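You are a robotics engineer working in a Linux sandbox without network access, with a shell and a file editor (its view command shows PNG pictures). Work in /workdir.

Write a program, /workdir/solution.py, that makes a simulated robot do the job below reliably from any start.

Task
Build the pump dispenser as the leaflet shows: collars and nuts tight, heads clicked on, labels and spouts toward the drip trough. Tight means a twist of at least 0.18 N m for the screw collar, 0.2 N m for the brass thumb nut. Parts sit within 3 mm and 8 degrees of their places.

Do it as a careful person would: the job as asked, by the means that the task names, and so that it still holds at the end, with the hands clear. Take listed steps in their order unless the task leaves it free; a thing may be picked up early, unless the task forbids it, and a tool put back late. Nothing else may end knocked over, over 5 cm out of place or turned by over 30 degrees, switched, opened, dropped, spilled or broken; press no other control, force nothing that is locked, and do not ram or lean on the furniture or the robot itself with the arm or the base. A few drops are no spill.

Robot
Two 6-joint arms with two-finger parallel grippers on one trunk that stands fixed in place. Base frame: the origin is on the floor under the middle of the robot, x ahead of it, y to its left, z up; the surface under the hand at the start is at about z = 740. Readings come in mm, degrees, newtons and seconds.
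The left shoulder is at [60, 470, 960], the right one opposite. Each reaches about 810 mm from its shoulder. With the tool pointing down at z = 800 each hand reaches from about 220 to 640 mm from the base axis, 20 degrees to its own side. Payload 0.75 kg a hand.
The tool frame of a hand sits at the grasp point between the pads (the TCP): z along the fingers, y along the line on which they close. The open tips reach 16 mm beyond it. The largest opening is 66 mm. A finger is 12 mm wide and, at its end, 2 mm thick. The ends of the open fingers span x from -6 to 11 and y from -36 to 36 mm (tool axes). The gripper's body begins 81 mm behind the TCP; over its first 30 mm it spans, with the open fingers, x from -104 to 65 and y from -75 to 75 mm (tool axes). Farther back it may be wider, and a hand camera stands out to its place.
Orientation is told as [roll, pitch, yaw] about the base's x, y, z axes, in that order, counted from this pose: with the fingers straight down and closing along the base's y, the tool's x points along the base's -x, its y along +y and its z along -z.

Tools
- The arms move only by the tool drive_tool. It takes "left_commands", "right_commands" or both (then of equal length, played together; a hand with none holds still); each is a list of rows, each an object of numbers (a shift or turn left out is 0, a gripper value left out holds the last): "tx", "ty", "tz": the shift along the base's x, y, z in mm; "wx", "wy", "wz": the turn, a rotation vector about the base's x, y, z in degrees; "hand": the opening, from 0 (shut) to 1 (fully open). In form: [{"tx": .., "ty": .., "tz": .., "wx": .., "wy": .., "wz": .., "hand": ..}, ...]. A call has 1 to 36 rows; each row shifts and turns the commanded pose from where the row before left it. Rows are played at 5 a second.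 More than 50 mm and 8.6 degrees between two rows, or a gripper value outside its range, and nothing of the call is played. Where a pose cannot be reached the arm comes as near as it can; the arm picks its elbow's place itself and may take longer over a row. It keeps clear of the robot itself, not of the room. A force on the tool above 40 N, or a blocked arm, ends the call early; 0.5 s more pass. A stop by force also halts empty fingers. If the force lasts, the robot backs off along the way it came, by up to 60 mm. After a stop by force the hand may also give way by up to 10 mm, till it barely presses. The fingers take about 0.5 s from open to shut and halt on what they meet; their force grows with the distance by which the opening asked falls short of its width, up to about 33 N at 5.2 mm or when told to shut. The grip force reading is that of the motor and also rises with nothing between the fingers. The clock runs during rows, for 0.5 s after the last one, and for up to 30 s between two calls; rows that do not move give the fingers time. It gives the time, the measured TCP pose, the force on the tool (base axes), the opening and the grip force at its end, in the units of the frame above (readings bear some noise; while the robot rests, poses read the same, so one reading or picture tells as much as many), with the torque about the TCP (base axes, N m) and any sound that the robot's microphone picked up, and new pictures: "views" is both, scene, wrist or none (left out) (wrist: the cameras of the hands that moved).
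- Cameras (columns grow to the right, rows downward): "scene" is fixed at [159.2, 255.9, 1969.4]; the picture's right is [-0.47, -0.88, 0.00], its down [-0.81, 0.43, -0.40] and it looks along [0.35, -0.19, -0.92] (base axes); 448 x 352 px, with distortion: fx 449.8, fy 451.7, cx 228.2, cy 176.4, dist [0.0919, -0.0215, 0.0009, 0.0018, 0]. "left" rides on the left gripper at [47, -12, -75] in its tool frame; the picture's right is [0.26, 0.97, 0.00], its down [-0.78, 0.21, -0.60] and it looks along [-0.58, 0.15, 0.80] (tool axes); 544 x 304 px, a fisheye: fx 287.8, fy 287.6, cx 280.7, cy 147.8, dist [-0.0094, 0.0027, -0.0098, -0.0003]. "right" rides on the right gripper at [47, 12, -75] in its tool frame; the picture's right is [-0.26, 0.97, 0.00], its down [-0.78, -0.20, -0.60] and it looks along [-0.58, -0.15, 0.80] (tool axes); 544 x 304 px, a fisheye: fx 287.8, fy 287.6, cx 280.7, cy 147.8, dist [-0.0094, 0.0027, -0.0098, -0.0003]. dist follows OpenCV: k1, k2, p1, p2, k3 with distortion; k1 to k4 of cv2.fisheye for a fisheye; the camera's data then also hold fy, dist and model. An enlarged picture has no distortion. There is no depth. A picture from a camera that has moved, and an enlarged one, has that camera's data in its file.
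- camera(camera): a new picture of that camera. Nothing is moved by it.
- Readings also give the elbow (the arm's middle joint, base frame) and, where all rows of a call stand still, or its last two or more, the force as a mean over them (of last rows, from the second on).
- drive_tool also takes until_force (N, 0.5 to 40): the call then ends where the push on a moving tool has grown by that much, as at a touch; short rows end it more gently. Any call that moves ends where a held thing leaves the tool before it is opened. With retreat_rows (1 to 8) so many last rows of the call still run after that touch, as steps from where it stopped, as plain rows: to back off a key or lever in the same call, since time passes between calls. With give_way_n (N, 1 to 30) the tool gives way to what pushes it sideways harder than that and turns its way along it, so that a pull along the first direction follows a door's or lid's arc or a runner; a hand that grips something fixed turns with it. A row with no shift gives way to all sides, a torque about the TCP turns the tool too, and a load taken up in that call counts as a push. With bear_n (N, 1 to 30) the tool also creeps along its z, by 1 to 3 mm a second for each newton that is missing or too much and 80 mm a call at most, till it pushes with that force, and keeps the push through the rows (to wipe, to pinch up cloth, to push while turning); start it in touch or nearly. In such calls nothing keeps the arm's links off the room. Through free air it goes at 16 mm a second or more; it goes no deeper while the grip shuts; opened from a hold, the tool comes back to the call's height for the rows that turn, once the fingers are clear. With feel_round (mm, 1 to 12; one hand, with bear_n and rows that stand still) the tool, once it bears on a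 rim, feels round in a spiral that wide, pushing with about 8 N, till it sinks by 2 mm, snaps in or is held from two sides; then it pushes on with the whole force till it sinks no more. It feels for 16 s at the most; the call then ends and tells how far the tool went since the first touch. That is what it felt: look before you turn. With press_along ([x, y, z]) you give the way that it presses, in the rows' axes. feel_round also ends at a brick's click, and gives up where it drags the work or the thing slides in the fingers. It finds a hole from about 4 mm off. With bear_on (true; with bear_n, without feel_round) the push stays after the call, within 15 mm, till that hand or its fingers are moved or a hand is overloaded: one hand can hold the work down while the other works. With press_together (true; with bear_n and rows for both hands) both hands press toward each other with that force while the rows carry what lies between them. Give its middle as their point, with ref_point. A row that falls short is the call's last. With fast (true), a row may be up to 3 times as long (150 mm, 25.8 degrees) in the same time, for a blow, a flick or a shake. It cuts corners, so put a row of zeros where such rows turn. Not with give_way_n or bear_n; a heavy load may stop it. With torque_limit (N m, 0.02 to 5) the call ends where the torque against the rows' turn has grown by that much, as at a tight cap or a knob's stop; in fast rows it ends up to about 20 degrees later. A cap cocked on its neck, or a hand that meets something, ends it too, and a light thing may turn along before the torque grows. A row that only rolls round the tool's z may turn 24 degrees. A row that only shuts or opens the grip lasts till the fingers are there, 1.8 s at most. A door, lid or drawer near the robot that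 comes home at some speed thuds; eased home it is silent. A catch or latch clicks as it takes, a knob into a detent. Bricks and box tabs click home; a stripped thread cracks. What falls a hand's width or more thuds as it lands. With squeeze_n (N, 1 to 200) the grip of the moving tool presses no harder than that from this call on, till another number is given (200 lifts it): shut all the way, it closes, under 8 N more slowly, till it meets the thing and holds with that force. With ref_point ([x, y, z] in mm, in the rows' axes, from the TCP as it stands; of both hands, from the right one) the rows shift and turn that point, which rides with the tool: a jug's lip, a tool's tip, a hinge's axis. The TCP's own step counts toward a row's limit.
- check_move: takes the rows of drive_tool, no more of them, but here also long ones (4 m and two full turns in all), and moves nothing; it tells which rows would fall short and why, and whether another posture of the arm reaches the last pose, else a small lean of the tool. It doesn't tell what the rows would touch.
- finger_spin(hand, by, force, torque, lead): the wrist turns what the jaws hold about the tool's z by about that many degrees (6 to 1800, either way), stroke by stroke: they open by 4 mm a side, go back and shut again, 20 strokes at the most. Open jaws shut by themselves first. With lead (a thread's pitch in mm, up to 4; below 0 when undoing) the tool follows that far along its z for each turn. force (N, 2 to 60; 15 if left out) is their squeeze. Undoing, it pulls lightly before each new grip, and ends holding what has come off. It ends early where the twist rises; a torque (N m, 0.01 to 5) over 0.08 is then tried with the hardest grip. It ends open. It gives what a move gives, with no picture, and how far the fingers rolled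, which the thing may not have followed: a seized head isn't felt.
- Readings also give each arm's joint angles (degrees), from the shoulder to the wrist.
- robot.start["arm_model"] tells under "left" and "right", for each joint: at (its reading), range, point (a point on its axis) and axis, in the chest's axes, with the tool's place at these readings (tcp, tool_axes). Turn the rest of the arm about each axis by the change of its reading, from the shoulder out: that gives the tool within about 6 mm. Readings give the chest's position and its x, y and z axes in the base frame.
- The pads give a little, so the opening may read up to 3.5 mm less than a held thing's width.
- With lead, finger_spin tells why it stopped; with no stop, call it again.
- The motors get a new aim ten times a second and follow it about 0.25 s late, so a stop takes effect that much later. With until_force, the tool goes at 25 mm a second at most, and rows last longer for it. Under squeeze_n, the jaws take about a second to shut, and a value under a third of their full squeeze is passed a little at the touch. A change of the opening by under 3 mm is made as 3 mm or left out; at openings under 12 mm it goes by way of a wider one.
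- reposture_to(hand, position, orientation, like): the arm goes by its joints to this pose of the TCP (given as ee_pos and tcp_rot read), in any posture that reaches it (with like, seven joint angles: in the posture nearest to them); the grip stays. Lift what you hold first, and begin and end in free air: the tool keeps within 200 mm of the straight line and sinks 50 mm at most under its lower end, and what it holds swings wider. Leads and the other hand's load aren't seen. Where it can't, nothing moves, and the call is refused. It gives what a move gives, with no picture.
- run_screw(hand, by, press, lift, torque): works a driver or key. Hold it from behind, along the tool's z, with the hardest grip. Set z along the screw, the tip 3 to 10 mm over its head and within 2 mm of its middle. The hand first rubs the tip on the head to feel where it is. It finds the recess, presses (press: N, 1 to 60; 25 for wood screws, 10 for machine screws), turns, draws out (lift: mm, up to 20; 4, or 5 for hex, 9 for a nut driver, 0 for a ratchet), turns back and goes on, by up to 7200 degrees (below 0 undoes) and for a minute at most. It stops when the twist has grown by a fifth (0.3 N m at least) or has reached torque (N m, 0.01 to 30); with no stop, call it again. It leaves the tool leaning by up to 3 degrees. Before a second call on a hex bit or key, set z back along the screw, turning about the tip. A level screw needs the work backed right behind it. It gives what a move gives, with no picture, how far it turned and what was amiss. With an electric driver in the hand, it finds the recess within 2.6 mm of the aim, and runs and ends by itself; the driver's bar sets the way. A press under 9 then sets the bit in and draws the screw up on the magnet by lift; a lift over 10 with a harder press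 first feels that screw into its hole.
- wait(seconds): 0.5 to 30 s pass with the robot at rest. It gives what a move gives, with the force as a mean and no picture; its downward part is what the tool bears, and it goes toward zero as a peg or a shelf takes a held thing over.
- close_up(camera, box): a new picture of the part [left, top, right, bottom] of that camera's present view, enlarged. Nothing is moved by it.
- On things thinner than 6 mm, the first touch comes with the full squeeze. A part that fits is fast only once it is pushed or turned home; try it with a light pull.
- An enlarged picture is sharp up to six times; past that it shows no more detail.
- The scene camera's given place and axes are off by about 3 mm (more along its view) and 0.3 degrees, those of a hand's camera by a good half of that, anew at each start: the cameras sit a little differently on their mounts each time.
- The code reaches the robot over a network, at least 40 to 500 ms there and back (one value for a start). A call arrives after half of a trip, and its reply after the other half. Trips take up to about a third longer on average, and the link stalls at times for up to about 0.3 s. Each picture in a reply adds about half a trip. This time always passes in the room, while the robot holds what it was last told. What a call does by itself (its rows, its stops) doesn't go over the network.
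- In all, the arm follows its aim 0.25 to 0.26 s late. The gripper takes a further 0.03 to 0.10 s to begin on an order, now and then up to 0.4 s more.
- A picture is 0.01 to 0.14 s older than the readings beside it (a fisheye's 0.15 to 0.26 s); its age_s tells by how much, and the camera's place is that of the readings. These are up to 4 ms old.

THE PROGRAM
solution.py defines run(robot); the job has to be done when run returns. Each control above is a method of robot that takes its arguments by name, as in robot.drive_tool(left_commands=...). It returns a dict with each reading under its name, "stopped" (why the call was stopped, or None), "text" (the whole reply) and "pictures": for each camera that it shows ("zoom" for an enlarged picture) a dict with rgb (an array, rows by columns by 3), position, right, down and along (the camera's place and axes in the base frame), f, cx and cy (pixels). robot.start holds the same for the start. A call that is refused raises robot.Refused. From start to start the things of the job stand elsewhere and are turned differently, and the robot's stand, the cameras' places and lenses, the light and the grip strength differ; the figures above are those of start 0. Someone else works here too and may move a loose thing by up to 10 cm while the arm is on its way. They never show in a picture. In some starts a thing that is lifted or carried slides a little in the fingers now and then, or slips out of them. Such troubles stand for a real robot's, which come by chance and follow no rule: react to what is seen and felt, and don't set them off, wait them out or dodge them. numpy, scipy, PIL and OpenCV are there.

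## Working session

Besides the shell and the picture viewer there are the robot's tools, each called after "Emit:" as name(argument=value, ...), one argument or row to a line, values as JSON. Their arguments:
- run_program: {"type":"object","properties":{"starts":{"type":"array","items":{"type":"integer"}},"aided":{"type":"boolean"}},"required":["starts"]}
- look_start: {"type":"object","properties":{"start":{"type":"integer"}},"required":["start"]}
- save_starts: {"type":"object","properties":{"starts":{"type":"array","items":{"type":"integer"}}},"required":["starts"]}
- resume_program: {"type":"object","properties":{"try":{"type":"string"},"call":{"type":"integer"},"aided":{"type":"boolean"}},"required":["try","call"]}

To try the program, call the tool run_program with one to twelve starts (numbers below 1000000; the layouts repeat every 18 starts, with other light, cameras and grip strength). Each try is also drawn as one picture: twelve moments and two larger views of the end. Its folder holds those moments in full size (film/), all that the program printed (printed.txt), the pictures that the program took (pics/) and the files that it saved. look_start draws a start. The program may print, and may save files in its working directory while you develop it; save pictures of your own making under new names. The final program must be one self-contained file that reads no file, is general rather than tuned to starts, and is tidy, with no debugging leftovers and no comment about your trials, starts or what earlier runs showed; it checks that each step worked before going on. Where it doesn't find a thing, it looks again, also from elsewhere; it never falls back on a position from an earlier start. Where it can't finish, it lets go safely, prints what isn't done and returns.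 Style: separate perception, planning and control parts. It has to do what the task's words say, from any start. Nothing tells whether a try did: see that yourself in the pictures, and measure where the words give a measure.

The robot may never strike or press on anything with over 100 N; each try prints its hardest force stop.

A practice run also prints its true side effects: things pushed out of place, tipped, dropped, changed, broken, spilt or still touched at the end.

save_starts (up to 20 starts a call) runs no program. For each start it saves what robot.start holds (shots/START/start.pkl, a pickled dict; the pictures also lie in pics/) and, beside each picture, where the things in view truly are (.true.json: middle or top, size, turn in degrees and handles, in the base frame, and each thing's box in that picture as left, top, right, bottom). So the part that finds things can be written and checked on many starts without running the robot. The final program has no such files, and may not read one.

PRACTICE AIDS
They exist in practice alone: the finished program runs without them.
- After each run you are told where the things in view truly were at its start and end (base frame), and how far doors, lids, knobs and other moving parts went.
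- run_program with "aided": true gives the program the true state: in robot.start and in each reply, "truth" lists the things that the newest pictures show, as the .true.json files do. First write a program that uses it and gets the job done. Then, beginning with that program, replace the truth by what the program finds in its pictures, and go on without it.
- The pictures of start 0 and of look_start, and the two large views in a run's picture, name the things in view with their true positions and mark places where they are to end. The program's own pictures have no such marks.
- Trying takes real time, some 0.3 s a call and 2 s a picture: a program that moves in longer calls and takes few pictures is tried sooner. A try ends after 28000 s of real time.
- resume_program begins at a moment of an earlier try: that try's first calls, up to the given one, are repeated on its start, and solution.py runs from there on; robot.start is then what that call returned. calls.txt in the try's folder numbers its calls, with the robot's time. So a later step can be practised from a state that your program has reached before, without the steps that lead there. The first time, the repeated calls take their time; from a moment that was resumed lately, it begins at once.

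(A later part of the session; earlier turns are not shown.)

```bash
cd /workdir && cat src/c_view.py src/d_world.py
```

```text
# ======================================================================================
# Perception: pictures and edge matching
# ======================================================================================

class View:
    """A picture with its lens. Points and rays are in the camera's own frame."""

    def __init__(self, picture):
        self.rgb = np.ascontiguousarray(picture["rgb"], np.uint8)
        axes = np.column_stack([picture[name] for name in ("right", "down", "along")])
        self.pose = pose_of(picture["position"], Rotation.from_matrix(axes).as_matrix())
        self.focal = np.array([picture["f"], picture.get("fy", picture["f"])])
        self.centre = np.array([picture["cx"], picture["cy"]])
        self.fisheye = picture.get("model") == "fisheye"
        self.distortion = np.array(picture.get("dist", np.zeros(5)), float)
        self.size = np.array(self.rgb.shape[1::-1])
        self.hidden = np.zeros(self.rgb.shape[:2], bool)
        lab = cv2.cvtColor(self.rgb.astype(np.float32) / 255, cv2.COLOR_RGB2Lab)
        self.lab = cv2.GaussianBlur(lab, (0, 0), 0.7)
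        self.maps = None

    def crop(self, pixels, border):
        """The part of the view around some pixels."""
        low = np.clip(pixels.min(0) - border, 0, self.size - 16).astype(int)
        high = np.clip(pixels.max(0) + border, low + 16, self.size).astype(int)
        part = copy.copy(self)
        part.rgb, part.lab, part.hidden = (np.ascontiguousarray(layer[low[1]:high[1], low[0]:high[0]])
                                           for layer in (self.rgb, self.lab, self.hidden))
        part.centre, part.size, part.maps = self.centre - low, high - low, None
        return part

    def cover(self, hulls):
        """A mask of the pixels that convex point sets cover."""
        mask = np.zeros(self.hidden.shape, np.uint8)
        for hull in hulls:
            points = ((hull[:, None] + hull[None]) / 2).reshape(-1, 3) if self.fisheye else hull
            points = points[points[:, 2] > (-20 if self.fisheye else 20)]
            if len(points):
                pixels = np.clip(np.round(self.project(points)), -9000, 9000).astype(np.int32)
                cv2.fillConvexPoly(mask, cv2.convexHull(pixels), 1)
        return mask

    def project(self, points):
        x, y, z = np.moveaxis(np.asarray(points, float), -1, 0)
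        k = self.distortion
        if self.fisheye:
            off_axis = np.hypot(x, y) + 1e-9
            angle = np.arctan2(off_axis, z)
            r2 = np.minimum(angle, 1.3) ** 2
            scale = angle * (1 + r2 * (k[0] + r2 * (k[1] + r2 * (k[2] + r2 * k[3])))) / off_axis
            u, v = x * scale, y * scale
        else:
            x, y = x / np.maximum(z, 1), y / np.maximum(z, 1)
            r2 = np.minimum(x * x + y * y, 1.5)
            scale = 1 + r2 * (k[0] + r2 * (k[1] + r2 * k[4]))
            u = x * scale + 2 * k[2] * x * y + k[3] * (r2 + 2 * x * x)
            v = y * scale + k[2] * (r2 + 2 * y * y) + 2 * k[3] * x * y
        return np.stack([u, v], axis=-1) * self.focal + self.centre

    def shows(self, pixels, border=4):
        """Which pixels lie in the picture and are not covered by the robot."""
        inside = np.all((pixels >= border) & (pixels < self.size - 1 - border), axis=-1)
        return inside & ~self.pick(self.hidden, pixels)

    def pick(self, layer, pixels):
        whole = np.clip(np.round(pixels), 0, self.size - 1).astype(int)
        return layer[whole[..., 1], whole[..., 0]]

    def sample(self, pixels):
        """Lab colours at a two-dimensional array of pixels."""
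        return cv2.remap(self.lab, pixels.astype(np.float32), None, cv2.INTER_LINEAR,
                         borderMode=cv2.BORDER_REPLICATE)


@dataclass
class Outline:
    """The edge points of some bodies that a view shows."""
    points: np.ndarray      # in the bodies' common frame
    pixels: np.ndarray
    normals: np.ndarray     # across the edge, in the picture
    polarity: np.ndarray    # +1 or -1 where it gets brighter or darker along the normal, else 0
    owner: np.ndarray       # which body
    index: np.ndarray       # which of that body's points

    def __len__(self):
        return len(self.points)

    def only(self, chosen):
        return Outline(*(values[chosen] for values in vars(self).values()))


def in_sight(eye, points, screens):
    """Which points none of the (shape, pose) screens hides from the eye."""
    distance = np.linalg.norm(points - eye, axis=1)
    rays, free = unit(points - eye), np.ones(len(points), bool)
    for shape, pose in screens:
        middle = apply(pose, shape.middle) - eye
        near = free & (middle @ middle - (rays @ middle) ** 2 < shape.radius ** 2)
        if near.any():
            depth = shape.depth(apply(inverse(pose), eye), rays[near] @ pose[:3, :3])
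            free[near] = depth > distance[near] - 0.3
    return free


def outline(view, camera, bodies, screens=()):
    """Projects the edges of (shape, pose) bodies, leaving out what bodies or screens cover."""
    eye, to_camera, columns = camera[:3, 3], inverse(camera), []
    for number, (shape, pose) in enumerate(bodies):
        local_eye = apply(inverse(pose), eye)
        points, across = shape.edges(local_eye)
        polarity = np.zeros(len(points))
        if shape.dark:
            for side in (-1, 1):
                rays = unit(points + side * 0.8 * across - local_eye)
                polarity -= side * np.isfinite(shape.depth(local_eye, rays))
        pixels, ahead, beside = (view.project(apply(to_camera @ pose, points + step))
                                 for step in (0, 0.3 * shape.tangents, 0.3 * across))
        normals = unit((ahead - pixels)[:, ::-1] * (1, -1))
        normals *= np.sign(np.sum(normals * (beside - pixels), axis=1, keepdims=True))
        index = np.flatnonzero(view.shows(pixels) & ((polarity != 0) | (not shape.dark)))
        columns.append((apply(pose, points[index]), pixels[index], normals[index], polarity[index],
                        np.full(len(index), number), index))
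    seen = Outline(*(np.concatenate(column) for column in zip(*columns)))
    return seen.only(in_sight(eye, seen.points, [*bodies, *screens]))


def find_edges(view, seen, reach):
    """For each outline point: the offset to the best edge along its normal, and its clarity."""
    steps = np.arange(-np.ceil(reach) - 2, np.ceil(reach) + 3)
    line = seen.pixels[:, None] + steps[None, :, None] * seen.normals[:, None]
    along = seen.normals[:, None, ::-1] * (1, -1)
    profile = sum(view.sample(line + side * along) for side in (-1.5, 0, 1.5)) / 3
    slope = (profile[:, 2:] - profile[:, :-2]) / 2
    polarity = seen.polarity[:, None]
    strength = np.where(polarity == 0, np.linalg.norm(slope, axis=2), polarity * slope[..., 0] / 1.5)
    before, peak, after = strength[:, :-2], strength[:, 1:-1], strength[:, 2:]
    offsets = steps[2:-2] + 0.5 * (before - after) / np.minimum(before - 2 * peak + after, -1e-6)
    clarity = np.where((peak >= before) & (peak > after), np.clip((peak - 0.5) / (np.abs(peak) + 0.7), 0, 1), 0)
    best = np.argmax(clarity * np.exp(-(steps[2:-2] / reach) ** 2), axis=1)
    rows = np.arange(len(seen))
    return np.clip(offsets[rows, best], -reach - 1, reach + 1), clarity[rows, best]


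@dataclass
class Match:
    """How bodies have to move to lie on a picture's edges."""
    motion: np.ndarray
    pivot: np.ndarray
    information: np.ndarray     # inverse covariance of the twist about the pivot
    pull: np.ndarray            # information times the twist that the edges alone ask for
    seen: Outline
    agreement: np.ndarray       # 0 to 1 for each point

    @property
    def quality(self):
        return self.agreement.sum() / (len(self.seen) + 3)


def edge_slopes(view, camera, seen, pivot):
    """By how many pixels each edge point moves along its normal for each unit of twist."""
    to_camera = inverse(camera)
    slopes = np.column_stack([
        np.sum((view.project(apply(to_camera, seen.points + 0.1 * axis)) - seen.pixels) * seen.normals, 1) * 10
        for axis in np.eye(3)])
    return np.c_[slopes, np.radians(np.cross(seen.points - pivot, slopes))]


def refine(view, camera, bodies, pivot, covariance, screens=(), twist=None, reaches=(6, 4, 3, 2, 2)):
    """Moves the bodies onto the nearest edges; the covariance tells how far they may be off."""
    prior = np.linalg.inv(covariance)
    twist = np.zeros(6) if twist is None else np.array(twist, float)
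    for reach in reaches:
        motion = twist_about(pivot, twist)
        seen = outline(view, camera, [(shape, motion @ pose) for shape, pose in bodies], screens)
        if len(seen) < 6:
            return Match(motion, pivot, np.zeros((6, 6)), np.zeros(6), seen, np.zeros(len(seen)))
        offsets, clarity = find_edges(view, seen, reach)
        slopes = edge_slopes(view, camera, seen, pivot + twist[:3])
        step = np.zeros(6)
        for scale in (0.8, 0.5, 0.35):
            weights = clarity / (1 + ((offsets - slopes @ step) / (scale * reach)) ** 2) ** 2
            information = slopes.T @ (weights[:, None] * slopes)
            step = np.linalg.solve(information + prior, slopes.T @ (weights * offsets) - prior @ twist)
        twist += step
    agreement = np.minimum(2 * clarity, 1) * np.exp(-((offsets - slopes @ step) / 1.2) ** 2)
    return Match(twist_about(pivot, twist), pivot, information, (information + prior) @ twist, seen, agreement)


DIRECTIONS = 12


def edge_maps(view):
    """How clearly each pixel lies near an edge of each direction: any edge, then dark to bright."""
    if view.maps is None:
        du, dv = (cv2.Sobel(view.lab, cv2.CV_32F, *order, scale=1 / 8) for order in ((1, 0), (0, 1)))
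        uu, vv, uv = (du * du).sum(2), (dv * dv).sum(2), (du * dv).sum(2)
        strength = np.sqrt(np.hypot(uu - vv, 2 * uv))
        crest = strength / (cv2.dilate(strength, np.ones((5, 5))) + 1e-3)
        clarity = np.clip((strength - 0.5) / (strength + 0.7), 0, 1) * crest
        angle, light_angle = 0.5 * np.arctan2(2 * uv, uu - vv), np.arctan2(dv[..., 0], du[..., 0])
        light = np.hypot(du[..., 0], dv[..., 0])
        light = light / (light + 3) * crest
        steps = (np.arange(2 * DIRECTIONS) * np.pi / DIRECTIONS).astype(np.float32)
        layers = [clarity * np.square(np.square(np.square(np.cos(angle - a)))) for a in steps[:DIRECTIONS]]
        layers += [light * np.square(np.square(np.maximum(np.cos(light_angle - a), 0))) for a in steps]
        view.maps = np.stack([np.pad(np.where(view.hidden, np.float32(0.1),
                                              cv2.blur(cv2.dilate(layer, np.ones((3, 3))), (3, 3))),
                                     1, constant_values=0.1) for layer in layers])
    return view.maps


def search(view, camera, bodies, pivot, spans, variants=(np.zeros(6),), screens=(), keep=3):
    """Tries each variant twist with all shares (-1 to 1) of the two span twists; gives the best."""
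    maps, to_camera, found = edge_maps(view), inverse(camera), []
    for variant in variants:
        motion = twist_about(pivot, variant)
        seen = outline(view, camera, [(shape, motion @ pose) for shape, pose in bodies], screens)
        if len(seen) < 8:
            continue
        seen = seen.only(np.unique(np.linspace(0, len(seen) - 1, 350).astype(int)))
        flows = [10 * (view.project(apply(to_camera @ twist_about(pivot, span / 10), seen.points)) - seen.pixels)
                 for span in spans]
        counts = [int(np.clip(np.median(np.linalg.norm(flow, axis=1)) / 2, 1, 35)) for flow in flows]
        a, b = np.meshgrid(*(np.linspace(-1, 1, 2 * count + 1, dtype=np.float32) for count in counts))
        u, v = (np.clip(seen.pixels[:, i] + 1.5 + a[..., None] * flows[0][:, i] + b[..., None] * flows[1][:, i],
                        0, view.size[i] + 1).astype(int) for i in (0, 1))
        facing = seen.normals * np.where(seen.polarity < 0, -1, 1)[:, None]
        layer = np.round(np.arctan2(facing[:, 1], facing[:, 0]) * DIRECTIONS / np.pi).astype(int)
        layer = np.where(seen.polarity == 0, layer % DIRECTIONS, DIRECTIONS + layer % (2 * DIRECTIONS))
        score = maps[layer, v, u].sum(2) / np.float32(len(seen) + 5)
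        for i, j in np.argwhere((score >= cv2.dilate(score, np.ones((5, 5)))) & (score > 0.8 * score.max())):
            found.append((score[i, j], variant + a[i, j] * spans[0] + b[i, j] * spans[1]))
    return [twist for _, twist in sorted(found, key=lambda item: -item[0])[:keep]]


def match(view, camera, bodies, pivot, covariance, spans, variants=(np.zeros(6),), screens=(), keep=3):
    """A wide search, then the best of the refined candidates."""
    twists = search(view, camera, bodies, pivot, np.array(spans, float), variants, screens, keep)
    return max((refine(view, camera, bodies, pivot, covariance, screens, twist) for twist in twists or [None]),
               key=lambda result: result.quality)


def fit(view, camera, bodies, screens, seen, pivot, covariance):
    """Matches bodies, searching as widely as the covariance of their twist calls for."""
    root = np.linalg.cholesky(covariance)
    _, spread, directions = np.linalg.svd(edge_slopes(view, camera, seen, pivot) @ root, full_matrices=False)
    spread, directions = spread / np.sqrt(len(seen)), directions @ root.T
    if spread[0] < 1.2:
        return refine(view, camera, bodies, pivot, covariance, screens, reaches=(4, 3, 2))
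    counts = np.minimum(np.round(spread[2:4] * 0.8), (4, 2)).astype(int)
    shares = itertools.product(*(2.5 * np.arange(-count, count + 1) / (count + 0.5) for count in counts))
    variants = [np.array(share) @ directions[2:4] for share in shares]
    part = view.crop(seen.pixels, 6 * spread[0] + 12)
    return match(part, camera, bodies, pivot, covariance, 3 * directions[:2], variants, screens, 2 + counts[1])


# ======================================================================================
# Perception: where everything is, and how well that is known
# ======================================================================================

class Frame:
    """A pose on a parent. Its error is a twist in its own axes, one block of the world's filter."""

    def __init__(self, world, parent, local, errors):
        self.parent, self.local, self.block = parent, local, world.allocate(errors)
        world.frames.append(self)

    @property
    def pose(self):
        return self.parent.pose @ self.local if self.parent else self.local

    @property
    def position(self):
        return self.pose[:3, 3]

    @property
    def root(self):
        return self.parent.root if self.parent else self

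    def add_slopes(self, slopes, pivot, sign):
        slopes[:, self.block] += sign * lever(self.pose, pivot)
        if self.parent:
            self.parent.add_slopes(slopes, pivot, sign)

    def correct(self, change):
        self.local = self.local @ twist_about(np.zeros(3), change[self.block])


class Thing(Frame):
    def __init__(self, world, kind):
        super().__init__(world, None, np.eye(4), np.ones(6))
        self.kind, self.lost, self.fitted = kind, True, False
        world.things.append(self)

    @property
    def body(self):
        return self.kind.shape, self.pose

    @property
    def skin(self):
        return apply(self.pose, self.kind.shape.skin)

    @property
    def grip_point(self):
        return apply(self.pose, self.kind.grip_z * UP)


class Hand(Frame):
    """The true tool pose: the joint readings, plus offsets and flex, plus some passing slack."""

    OFFSETS = (1.2, 0.7, 0.9, 3.0, 2.5, 2.5)
    FLEX = (0.01, 1.5, 1.5, 6.0, 6.0, 0.01)
    SLACK = np.array([1.5, 1.5, 1.5, 0.5, 0.5, 0.5])

    def __init__(self, world, side, start):
        super().__init__(world, None, np.eye(4), self.SLACK)
        self.side, self.held = side, None
        self.calibration, self.joint_block = np.zeros(12), world.allocate(self.OFFSETS + self.FLEX)
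        self.read(start)
        mount = inverse(self.reading) @ View(start["pictures"][side]).pose
        self.camera = Frame(world, self, mount, (1.3, 1.3, 1.3, 0.15, 0.15, 0.15))

    def read(self, reply):
        rotation = Rotation.from_euler("xyz", reply[self.side + "_tcp_rot"], degrees=True).as_matrix()
        self.reading = pose_of(reply[self.side + "_ee_pos"], rotation @ TOOL_DOWN)
        self.opening = reply[self.side + "_width"]
        rounded = np.delete(reply[self.side + "_joint angles"], 2).astype(float)
        slopes = jacobian(self.side, rounded)
        miss = twist_between(tool_pose(self.side, rounded), self.reading)
        self.joints = rounded + np.linalg.solve(slopes.T @ slopes + np.eye(6), slopes.T @ miss)
        self.load = gravity_load(self.side, self.joints)
        self.locate()

    def locate(self):
        self.true_joints = self.joints + self.calibration[:6] + self.calibration[6:] * self.load
        self.flange = tool_pose(self.side, self.true_joints)

    @property
    def pose(self):
        return self.flange @ self.local

    def readings_for(self, pose):
        """The joint readings at which the tool truly has that pose."""
        joints = joints_for(self.side, pose @ inverse(self.local)) - self.calibration[:6]
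        return joints - self.calibration[6:] * gravity_load(self.side, joints)

    def add_slopes(self, slopes, pivot, sign):
        super().add_slopes(slopes, pivot, sign)
        columns = jacobian(self.side, self.true_joints, pivot)
        slopes[:, self.joint_block] += sign * np.c_[columns, columns * self.load]

    def correct(self, change):
        super().correct(change)
        self.calibration += change[self.joint_block]
        self.locate()


class World:
    """A Kalman filter over the things, the hands and the cameras."""

    def __init__(self, start):
        self.covariance, self.frames, self.things = np.zeros((0, 0)), [], []
        self.hands = {side: Hand(self, side, start) for side in SIDES}
        self.overview = View(start["pictures"]["scene"])
        self.scene = Frame(self, None, self.overview.pose, (3, 3, 6, 0.3, 0.3, 0.3))

    def allocate(self, errors):
        size = len(self.covariance)
        self.covariance = np.pad(self.covariance, (0, len(errors)))
        self.covariance[size:, size:] = np.diag(np.square(errors))
        return slice(size, size + len(errors))

    def all(self, *kinds):
        return [thing for thing in self.things if not thing.lost and (thing.kind in kinds or not kinds)]

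    def read(self, reply):
        """Takes new joint readings. The farther an arm went, the less of its slack is left."""
        for hand in self.hands.values():
            before = hand.joints
            hand.read(reply)
            travel = np.linalg.norm(hand.joints - before)
            kept = np.exp(-travel / 60 - min(travel, 1) / 50)
            hand.local = blend(np.eye(4), hand.local, kept)
            self.covariance[hand.block] *= kept
            self.covariance[:, hand.block] *= kept
            self.covariance[hand.block, hand.block] += np.diag((1 - kept ** 2) * hand.SLACK ** 2)

    def slopes(self, frame, reference, pivot):
        """How the twist of a frame against a reference depends on the filter's errors."""
        slopes = np.zeros((6, len(self.covariance)))
        for member, sign in ((frame, 1), (reference, -1)):
            if member:
                member.add_slopes(slopes, pivot, sign)
        return slopes

    def doubt(self, frame, reference, pivot):
        slopes = self.slopes(frame, reference, pivot)
        return slopes @ self.covariance @ slopes.T

    def measure(self, frame, reference, pivot, information, pull):
        """Takes in a twist of a frame against a reference; pull is information times twist."""
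        slopes = self.slopes(frame, reference, pivot)
        shared = self.covariance @ slopes.T
        gain = shared @ np.linalg.inv(np.eye(6) + information @ slopes @ shared)
        covariance = self.covariance - gain @ information @ shared.T
        self.covariance = (covariance + covariance.T) / 2
        change = gain @ pull
        for member in self.frames:
            member.correct(change)

    def loosen(self, thing, errors, about=None):
        """Allows for a thing having moved, by errors along and about the axes of a pose."""
        about = thing.pose if about is None else about
        spread = lever(inverse(thing.pose) @ about, np.zeros(3)) * errors
        self.covariance[thing.block, thing.block] += spread @ spread.T

    def put(self, thing, parent, local, errors):
        """Forgets what was known of a thing's pose and sets it anew."""
        thing.parent, thing.local, thing.lost = parent, local, False
        self.covariance[thing.block] = self.covariance[:, thing.block] = 0
        self.loosen(thing, errors)

    def hand_over(self, thing, parent):
        """Lets a thing ride on a new parent from where it is now."""
        pose, carry = thing.pose, np.eye(len(self.covariance))
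        carry[thing.block] = lever(pose, thing.position).T @ self.slopes(thing, parent, thing.position)
        self.covariance = carry @ self.covariance @ carry.T
        thing.parent, thing.local = parent, inverse(parent.pose) @ pose if parent else pose

    def constrain(self, thing, reference, pose, errors):
        """Takes in that a thing has a pose, within errors along and about that pose's axes."""
        weights = np.linalg.inv(lever(pose, thing.position) * errors)
        information = weights.T @ weights
        self.measure(thing, reference, thing.position, information, information @ twist_between(thing.pose, pose))
```

```bash
cd /workdir && cat src/e_eyes.py src/f_plan.py
```

```text
# ======================================================================================
# Perception: tracking known things and finding new ones
# ======================================================================================

ON_TABLE = np.array([1.0, 1.0, 0.0, 0.0, 0.0, 1.0])      # the ways in which a standing thing can move
GOOD_MATCH = 0.5


class Sight:
    """One view of the world."""

    def __init__(self, world, view, camera):
        self.world, self.view, self.camera = world, view, camera
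        self.quality = {}
        hulls = []
        for hand in world.hands.values():
            if hand is camera.parent:
                hulls += [apply(hand.pose, hull) for hull in finger_hulls(hand.opening)]
            else:
                hulls += arm_hulls(hand.side, hand.true_joints, hand.opening)
        blank = view.rgb.max(axis=2) == 0 if camera is world.scene else False
        view.hidden = cv2.dilate(self.cover(hulls) | blank, np.ones((9, 9))) > 0

    def project(self, points):
        return self.view.project(apply(inverse(self.camera.pose), points))

    def cover(self, hulls):
        return self.view.cover([apply(inverse(self.camera.pose), hull) for hull in hulls])

    def screens(self, *but):
        return [thing.body for thing in self.world.all() if thing not in but]

    def confirms(self, thing):
        return self.quality.get(thing, 0) > GOOD_MATCH

    def fit(self, things, slack=np.zeros(6)):
        """Matches things as one rigid group; None if too little of them is in view."""
        bodies, screens = [thing.body for thing in things], self.screens(*things)
        seen = outline(self.view, self.camera.pose, bodies, screens)
        if len(seen) < 10:
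            return None
        pivot = seen.points.mean(0)
        covariance = self.world.doubt(things[0], self.camera, pivot) + np.diag(np.square(slack) + 0.05)
        return fit(self.view, self.camera.pose, bodies, screens, seen, pivot, covariance)

    def believe(self, frame, found, roughness=1.0):
        """Feeds a match to the filter, allowing for small errors of the models."""
        ray = found.pivot - self.camera.position
        error = roughness * max(0.2, 0.4 * np.linalg.norm(ray) / self.view.focal[0])
        share = error / (np.linalg.norm(found.seen.points.std(0)) + 1)
        noise = np.diag([error ** 2] * 3 + [np.degrees(share) ** 2] * 3)
        noise[:3, :3] += np.outer(ray, ray) * share ** 2
        damping = np.linalg.inv(np.eye(6) + found.information @ noise)
        self.world.measure(frame, self.camera, found.pivot, damping @ found.information, damping @ found.pull)

    def track(self, *wanted):
        """Finds the camera's pose from all that stands in view, then the pose of each thing."""
        standing = [thing for thing in self.world.all() if not isinstance(thing.root, Hand)]
        standing.sort(key=lambda thing: np.linalg.norm(thing.position - self.camera.position))
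        steady = [thing for thing in standing if self.steady(thing)]
        if steady and np.trace(self.world.doubt(steady[0], self.camera, steady[0].position)) > 6:
            found = self.fit(steady)
            if found and found.quality > 0.4 and len(found.seen) > 100:
                self.believe(steady[np.bincount(found.seen.owner).argmax()], found, roughness=4)
        for thing in sorted(self.world.all(), key=lambda thing: -len(thing.kind.shape.points)):
            if thing in wanted or (thing in steady and self.is_landmark(thing)):
                self.follow(thing, thing in wanted)
        return self

    def calibrate(self):
        """Finds how a hand camera sits on its mount from its own fingers."""
        hand = self.camera.parent
        bare = copy.copy(self.view)
        bare.hidden = np.zeros_like(bare.hidden)
        found = refine(bare, self.camera.pose, [(finger_shape(hand.opening), hand.pose)], hand.position,
                       self.world.doubt(hand, self.camera, hand.position), reaches=(10, 6, 4, 3, 2))
        if found.quality > GOOD_MATCH:
            self.believe(hand, found)

    def steady(self, thing):
        return np.trace(self.world.doubt(thing, self.world.scene, thing.position)[:2, :2]) < 40

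    def pixel_size(self, kind, position):
        return kind.shape.radius * self.view.focal[0] / np.linalg.norm(position - self.camera.position)

    def is_landmark(self, thing):
        return self.pixel_size(thing.kind, thing.position) > 14 and thing.kind is not CRADLE

    def follow(self, thing, insist):
        found = self.fit([thing])
        if not found:
            return
        if insist and found.quality < 0.65 and not thing.fitted:
            slack = 5 * ON_TABLE if thing.parent is None else np.array([2, 2, 2, 4, 4, 4])
            wider = self.fit([thing], slack)
            if wider.quality > max(GOOD_MATCH, found.quality + 0.12):
                self.world.loosen(thing, slack, pose_of(wider.pivot))
                found = wider
        self.quality[thing] = found.quality
        if self.confirms(thing):
            self.believe(thing, found, roughness=4 if thing.kind is LEAFLET else 1)

    def colours(self):
        """Each pixel's colour against the table's, as the kinds' colour bounds take it."""
        pixels = self.project(table_grid(15))
        smooth = np.log(cv2.blur(self.view.rgb, (3, 3)).astype(np.float32) + 10)
        table = self.view.pick(smooth, pixels[self.view.shows(pixels)])
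        red, green, blue = np.moveaxis(smooth - (np.median(table, axis=0) if len(table) else 0), 2, 0)
        return np.dstack([green, red - green, blue - green])

    def unexplained(self, kind, near):
        """The patches of a kind's colour that belong to no known thing and are not far too large."""
        known = self.cover([apply(thing.pose, hull) for thing in self.world.all() for hull in thing.kind.shape.hulls])
        mask = cv2.inRange(self.colours, *kind.colour)
        mask[self.view.hidden | (cv2.dilate(known, np.ones((7, 7))) > 0)] = 0
        radius = self.pixel_size(kind, near)
        _, patches, sizes, _ = cv2.connectedComponentsWithStats(mask)
        mask[sizes[patches, cv2.CC_STAT_AREA] > 12 * radius ** 2] = 0
        mask = cv2.morphologyEx(mask, cv2.MORPH_CLOSE, np.ones((1 + 2 * int(radius / 10),) * 2))
        return np.pad(mask[1:-1, 1:-1], 1) > 0

    def detect(self, kind, rest, area=TABLE_AREA):
        """The best (score, pose, match) of a thing that rests in the given way in an area."""
        mask, shape = self.unexplained(kind, (*np.mean(area, 0), TABLE_Z)), kind.shape
        step = 8 if shape.radius > 70 else 4
        core = apply(rest, shape.core)
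        rest, core = shifted(rest, core.mean(0) * (-1, -1, 0)), core - core.mean(0) * (1, 1, 0)
        spots = table_grid(step, area)
        blurred = cv2.blur(mask.astype(np.float32), (15, 15))
        pixels = self.project(spots + core.mean(0))
        spots = spots[self.view.shows(pixels) & (self.view.pick(blurred, pixels) > 0.1)]
        period = kind.span if tilt_of(rest) < 45 else 360
        yaws = np.arange(-period / 2, period / 2, 6 if shape.radius > 70 else 10) if period else np.zeros(1)
        filled = np.array([self.view.pick(mask, self.project(spots[:, None] + core @ turn(yaw * UP).T)).mean(1)
                           for yaw in yaws])
        best = 0, None, None
        for attempt in range(8):
            if not filled.size or filled.max() < 0.2 or best[0] > (0.85 if attempt < 2 else kind.score):
                break
            spot = spots[filled.max(0).argmax()]
            near = np.linalg.norm(spots - spot, axis=1) < 30
            variants = [np.r_[spots[near][row.argmax()] - spot, yaw * UP]
                        for yaw, row in zip(yaws, filled[:, near]) if row.max() > 0.85 * filled.max()]
            pose = shifted(rest, spot)
            corners = spot + core.mean(0) + corners_of([-np.ones(3), np.ones(3)]) * (shape.radius + 15)
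            found = match(self.view.crop(self.project(corners), 10), self.camera.pose, [(shape, pose)], spot,
                          np.diag([400, 400, 0.01, 0.01, 0.01, 1e6]), max(10, shape.radius / 8) * np.eye(6)[:2],
                          variants, self.screens())
            pose = found.motion @ pose
            score = found.quality * min(1, 5 * self.view.pick(mask, self.project(apply(pose, shape.core))).mean())
            best = max(best, (score, pose, found), key=lambda item: item[0])
            filled[:, near] = 0
        return best

    def find(self, thing, area=TABLE_AREA):
        """Looks for a lost thing, and puts it back in the world if it is there."""
        score, pose, found = self.detect(thing.kind, twist_about(np.zeros(3), np.array(thing.kind.rest)), area)
        self.quality[thing] = score
        if score > thing.kind.score:
            self.world.put(thing, None, pose, 30 * ON_TABLE + 0.15)
            found.pivot, found.pull = apply(found.motion, found.pivot), np.zeros(6)
            self.believe(thing, found)
        return not thing.lost


def stitched(views):
    """Joins enlarged pictures from one camera into a single view."""
    focal = np.median([view.focal[0] for view in views])
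    low = np.min([-view.centre / view.focal for view in views], axis=0) * focal
    high = np.max([(view.size - view.centre) / view.focal for view in views], axis=0) * focal
    width, height = (high - low).astype(int)
    rgb = np.zeros((height, width, 3), np.uint8)
    for view in views:
        scale = focal / view.focal
        cv2.warpAffine(view.rgb, np.c_[np.diag(scale), -low - scale * view.centre], (width, height), rgb,
                       cv2.INTER_LINEAR, cv2.BORDER_TRANSPARENT)
    right, down, along, position = views[0].pose[:3].T
    return View(dict(rgb=rgb, right=right, down=down, along=along, position=position, f=focal, cx=-low[0], cy=-low[1]))


# ======================================================================================
# Planning
# ======================================================================================

BUILDER = "left"            # the arm that assembles
WRIST_REACH = 593.0         # from the shoulder, with the elbow still a little bent
JOINT_RANGE = np.array([(-165, -95, 28, -100, 14, -166), (165, 68.5, 165, 100, 120, 166)])
JOINT_MARGIN = np.array([10, 2, 6, 40, 10, 40])
PAD = np.array([0.0, 0.0, 11.0])        # the middle of the grip in the tool frame
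AZIMUTHS = np.arange(0, 360, 15)


@dataclass(eq=False)
class Place:
    """Where a part belongs."""
    kind: Kind
    stand: Thing
    offset: tuple           # from the part that it sits on, or else from the stand
    entry: float            # how far above its seat the part first meets the assembly
    base: "Place" = None
    thing: Thing = None     # the part, once it is fitted

    @property
    def host(self):
        return self.base.thing if self.base else self.stand

    @property
    def pose(self):
        return pose_of(apply(self.host.pose, self.offset), self.stand.pose[:3, :3])


def leaflet_places(stand):
    """All places in the order of the leaflet's steps."""
    floor = PLATE[2]
    trough = [Place(TROUGH, stand, (SEAT_X, 0, floor), 5)]
    flasks = [Place(kind, stand, (ROW_X, y, floor), POCKET_TOP - floor) for kind, y in zip(FLASKS, POCKET_YS)]
    tubes = [Place(TUBE, stand, (0, 0, NECK_TOP), TUBE_LENGTH, flask) for flask in flasks]
    collars = [Place(COLLAR, stand, (0, 0, 94), NECK_TOP + STEM_TOP - 94, flask) for flask in flasks]
    bar = [Place(BAR, stand, (ROW_X, 0, POST_TOP), floor + NECK_TOP + STEM_TOP - POST_TOP)]
    nuts = [Place(NUT, stand, (ROW_X, y, POST_TOP + BAR_THICKNESS), 14) for y in POST_YS]
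    heads = [Place(HEAD, stand, (0, 0, STEM_TOP - 10), 10, tube) for tube in tubes]
    return trough + flasks + tubes + collars + bar + nuts + heads


def obstacles(world, *but):
    return np.vstack([np.zeros((0, 3))] + [thing.skin for thing in world.all() if thing not in but])


def reach_to(side, points):
    return np.linalg.norm((points - shoulder(side))[..., :2], axis=-1)


def tool_rotation(azimuth, pitch=0.0, roll=0.0):
    """The hand camera looks toward the azimuth, and with a pitch the fingers point that way too."""
    return turn(azimuth * UP) @ turn((0, -pitch, 0)) @ turn((roll, 0, 0)) @ TOOL_DOWN


def within_reach(side, tool):
    """The tool pose, drawn toward the shoulder at the same height if it is too far off."""
    wrist = apply(tool, -HAND_LENGTH * UP) - shoulder(side)
    excess = np.linalg.norm(wrist[:2]) - np.sqrt(WRIST_REACH ** 2 - wrist[2] ** 2)
    return shifted(tool, -max(excess, 0) * unit(wrist * (1, 1, 0)))


def lowest(tool, opening):
    return apply(tool, np.vstack(hand_hulls(opening)))[:, 2].min()


def above_table(tool, opening):
    return shifted(tool, max(TABLE_Z + 0.7 - lowest(tool, opening), 0) * UP)


def clearance(tool, opening, points):
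    return hand_distance(apply(inverse(tool), points), opening)


def nearby(points, centre, radius=270):
    return points[np.linalg.norm(points - centre, axis=1) < radius]


def strain(hand, tool):
    """A cost that grows toward the ends of the joints' ranges and is infinite past them."""
    joints = joints_for(hand.side, tool)
    readings = joints - (hand.true_joints - hand.joints)
    margins = np.minimum(np.minimum(joints, readings) - JOINT_RANGE[0], JOINT_RANGE[1] - readings)
    return np.exp(-margins / JOINT_MARGIN).sum() if margins.min() > 0 else np.inf


def effort(hand, tool, opening, rise, points):
    """The cost of working at a tool pose among obstacle points, and of rising from there."""
    cost = strain(hand, tool)
    if cost < np.inf:
        cost = max(cost, strain(hand, shifted(tool, rise * UP)))
    if cost < np.inf:
        gap = clearance(tool, opening, points)
        cost += 4 * np.exp(-gap / 6) if gap > -3 else np.inf
    return cost


def travel_height(world, hand, goal):
    """A height of the TCP at which the hand and its load pass over all that is near their way."""
    ends = [joints_for(hand.side, pose) for pose in (hand.pose, goal)]
    poses = [tool_pose(hand.side, joints) for joints in np.linspace(*ends, 7)]
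    body = np.vstack(hand_hulls(hand.opening) + ([apply(hand.held.local, hand.held.kind.shape.skin)] if hand.held else []))
    hang = max(-(body @ pose[2, :3]).min() for pose in poses)
    points = obstacles(world, hand.held, *world.all(LEAFLET))
    near = np.any([np.linalg.norm(points[:, :2] - pose[:2, 3], axis=1) < 170 for pose in poses], axis=0)
    return points[near, 2].max(initial=TABLE_Z) + hang + 25


def viewpoint(hand, point, azimuth, distance, slants=(25, 35, 45, 55, 65)):
    """A tool pose from which the hand camera sees a point clear of the fingers; None if there is none."""
    in_tool = hand.camera.local[:3, 3] + distance * turn((0, -24, 0)) @ UP
    rotations = [tool_rotation(azimuth, slant - 24) for slant in slants]
    tools = [pose_of(point - rotation @ in_tool, rotation) for rotation in rotations]
    return next((tool for tool in tools if strain(hand, tool) < 2 and lowest(tool, FULL_OPENING) > TABLE_Z + 180), None)


@dataclass
class Carry:
    """A way for a hand to take a thing to a goal."""
    cost: float
    hand: Hand
    thing: Thing
    grip: np.ndarray = None     # the tool's pose in the thing's frame
    spin: float = 0.0           # the turn that the thing's symmetry allows on top of the goal's


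def grip_pose(kind, azimuth, pitch, roll):
    rotation = tool_rotation(azimuth, pitch, roll)
    return pose_of(kind.grip_z * UP - rotation @ PAD, rotation)


def leans(kind, fitting):
    """The (pitch, roll) pairs to try. For a fit, the camera has to look down past the part."""
    if fitting:
        return [(pitch, 0) for pitch in ((0, -10, -20, -28, -36, -44) if kind is TUBE else (0,))]
    return list(itertools.product((0, 12, -12, 24, -24, 36), (0, 10, -10, 20, -20, 30, -30) if kind.span == 180 else (0,)))


def plan_carry(world, hand, thing, goal, rise, fitting, start=None):
    """The easiest grip that suits both where a thing is and where it has to go."""
    kind, start = thing.kind, thing.pose if start is None else start
    others = obstacles(world, thing)
    at_start, at_goal = nearby(others, start[:3, 3]), nearby(others, goal[:3, 3])
    azimuths = AZIMUTHS
    if kind.span == 180:
        azimuths = (90, 270)
    elif kind is HEAD:
        azimuths = AZIMUTHS[np.abs(wrap(AZIMUTHS, 180)) <= 30]
    best = Carry(np.inf, hand, thing)
    for pitch, roll in sorted(leans(kind, fitting), key=lambda lean: abs(lean[0]) + 2 * abs(lean[1])):
        lean_cost = (abs(pitch) + 2 * abs(roll)) / 25
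        if lean_cost > best.cost:
            break

        @functools.cache
        def put_cost(azimuth, pitch=pitch, roll=roll):
            tool = above_table(goal @ grip_pose(kind, azimuth, pitch, roll), kind.release_width)
            return effort(hand, tool, kind.release_width, rise, at_goal)

        for azimuth in azimuths:
            grip = grip_pose(kind, azimuth, pitch, roll)
            cost = lean_cost + effort(hand, start @ grip, kind.approach_width, kind.lift, at_start)
            if cost < best.cost and lowest(start @ grip, kind.approach_width) > TABLE_Z - 2:
                spin = min(np.arange(0, 360, kind.span or 15), key=lambda spin: put_cost((azimuth + spin) % 360))
                carry = Carry(cost + put_cost((azimuth + spin) % 360), hand, thing, grip, spin)
                best = min(best, carry, key=lambda option: option.cost)
    return best


def gaps_to(points):
    """A function that tells how far spots on the table are from the nearest of some points."""
    cell, origin = 4, TABLE_AREA[0] - 200
    size = ((TABLE_AREA[1] + 200 - origin) / cell).astype(int)

    def cells(spots):
        return tuple(np.moveaxis(np.clip((spots[..., :2] - origin) / cell, 0, size - 1).astype(int), -1, 0))

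    free = np.ones(size, np.uint8)
    free[cells(points)] = 0
    gaps = cell * cv2.distanceTransform(free, cv2.DIST_L2, 5)
    return lambda spots: gaps[cells(spots)]


def free_spots(world, hand, thing, keep_clear):
    """Yields poses on the table with room about them that both that hand and the builder reach."""
    points = np.vstack([obstacles(world, thing), keep_clear])
    gaps, tall_gaps = gaps_to(points), gaps_to(points[points[:, 2] > TABLE_Z + 70])
    spots = table_grid(10)
    spots = spots[(np.abs(reach_to(BUILDER, spots) - 425) < 140) & (reach_to(hand.side, spots) < 670)]
    spot_cost = (np.maximum(110 - tall_gaps(spots), 0) / 25 + np.linalg.norm(spots - thing.position, axis=1) / 500
                 + np.maximum(reach_to(BUILDER, spots) - 535, 0) / 30 + np.maximum(reach_to(hand.side, spots) - 560, 0) / 50)
    turns = np.arange(-thing.kind.span / 2, thing.kind.span / 2, 15) if thing.kind.span else np.zeros(1)
    rim = thing.kind.shape.skin[::max(1, len(thing.kind.shape.skin) // 80)]
    costs = []
    for angle in turns:
        footprints = spots[:, None] + rim @ turn((yaw_of(thing.pose) + angle) * UP).T
        gap = gaps(footprints).min(1)
        on_table = np.all((footprints[..., :2] > TABLE_AREA[0] + 15) & (footprints[..., :2] < TABLE_AREA[1] - 15), (1, 2))
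        costs.append(np.where(on_table & (gap > 12), spot_cost + np.maximum(40 - gap, 0) / 8 + abs(angle) / 180, np.inf))
    costs = np.array(costs)
    while costs.min() < np.inf:
        row, column = np.unravel_index(costs.argmin(), costs.shape)
        yield upright(*spots[column], yaw_of(thing.pose) + turns[row])
        costs[np.ix_(np.abs(turns - turns[row]) < 25, np.linalg.norm(spots - spots[column], axis=1) < 35)] = np.inf


def plan_shift(world, thing, keep_clear=np.zeros((0, 3))):
    """A (carry, spot) that brings a thing to where the builder can take it from straight above."""
    plans = []
    for hand in world.hands.values():
        if plan_carry(world, hand, thing, thing.pose, 0, False).cost == np.inf:
            continue
        for spot in itertools.islice(free_spots(world, hand, thing, keep_clear), 12):
            if plan_carry(world, world.hands[BUILDER], thing, spot, 0, True, start=spot).cost < 4:
                carry = plan_carry(world, hand, thing, spot, 30, False)
                if carry.cost < np.inf:
                    plans.append((carry, spot))
                    break
    return min(plans, key=lambda plan: plan[0].cost, default=None)


def beyond_reach(stand_pose):
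    """By how much the farthest place on the stand is too far for the builder's upright tool."""
    posts, pockets = (reach_to(BUILDER, apply(stand_pose, [(ROW_X, y, 0) for y in ys])) for ys in (POST_YS, POCKET_YS))
    return max(posts.max() - 556, pockets.max() - 536)


def swept(points, shift):
    return np.vstack([points + step for step in np.linspace(0, shift, 2 + int(np.linalg.norm(shift) / 20))])


def stand_shift(world, stand):
    """The straight move that brings the stand into reach past the fewest things."""
    options = []
    for direction in (turn(angle * UP)[:, 0] for angle in range(90, 200, 6)):
        shifts = (length * direction for length in range(20, 420, 10))
        shift = next((shift for shift in shifts if beyond_reach(shifted(stand.pose, shift)) < -18), None)
        if shift is None or (stand.skin + shift)[:, 0].min() < TABLE_AREA[0, 0] + 30:
            continue
        gaps = gaps_to(swept(stand.skin, shift))
        cost = np.linalg.norm(shift) / 100 + np.maximum(600 - reach_to("right", stand.skin + shift).min(), 0) / 40
        for thing in world.all():
            if thing is not stand and thing.parent is None:
                cost += np.clip((45 - gaps(thing.skin).min()) / 15, 0, 1 if thing.kind.width else 3) ** 3
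        options.append((cost, shift))
    return min(options, key=lambda option: option[0], default=(None, None))[1]


@dataclass
class Drag:
    """A pull on the stand by shut fingers in one of its pockets."""
    cost: float
    hand: Hand
    hook: np.ndarray        # the tool's pose in the stand's frame
    shift: np.ndarray


def plan_drag(world, stand, shift):
    points = obstacles(world, *[thing for thing in world.all() if thing.kind.width and thing.parent is None])
    best = None
    for hand, y, slew, pitch in itertools.product(world.hands.values(), POCKET_YS, range(-45, 46, 15), range(0, 49, 8)):
        tips = apply(stand.pose, (ROW_X, y, POCKET_TOP - 24 + pitch / 4))
        azimuth = heading(tips - shoulder(hand.side)) + slew
        rotation = tool_rotation(azimuth, pitch)
        tool = pose_of(tips + pitch / 4 * turn(azimuth * UP)[:, 0] - rotation @ (4, 0, TIP_Z), rotation)
        share = next((share for share in (1, 0.6, 0.3) if strain(hand, shifted(tool, share * shift)) < 2), 0)
        if share:
            moment = np.cross(tips - apply(stand.pose, (8, 0, 0)), unit(shift))[2]
            cost = (effort(hand, tool, 0, 40, nearby(points, tips)) + 4 * (1 - share) + abs(moment) / 50 + pitch / 16
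                    + abs(wrap(azimuth + 180 - heading(shift))) / 50)
            if cost < (best.cost if best else np.inf):
                best = Drag(cost, hand, inverse(stand.pose) @ tool, share * shift)
    return best


def drag_room(stand, drag, shift):
    """Points in the space that the stand and the low parts of the dragging hand pass through."""
    hand = apply(stand.pose @ drag.hook, np.vstack(hand_hulls(0)))
    return swept(stand.skin, shift), swept(hand[hand[:, 2] < TABLE_Z + 130], drag.shift)


def in_the_way(world, stand_room, hand_room):
    """The loose things that a drag would run into, the tall ones first."""
    stand_gaps, hand_gaps = gaps_to(stand_room), gaps_to(hand_room)
    things = [thing for thing in world.all() if thing.kind.width and thing.parent is None
              and (stand_gaps(thing.skin).min() < 22 or thing.kind in FLASKS and hand_gaps(thing.skin).min() < 25)]
    return sorted(things, key=lambda thing: -thing.kind.grip_z)
```

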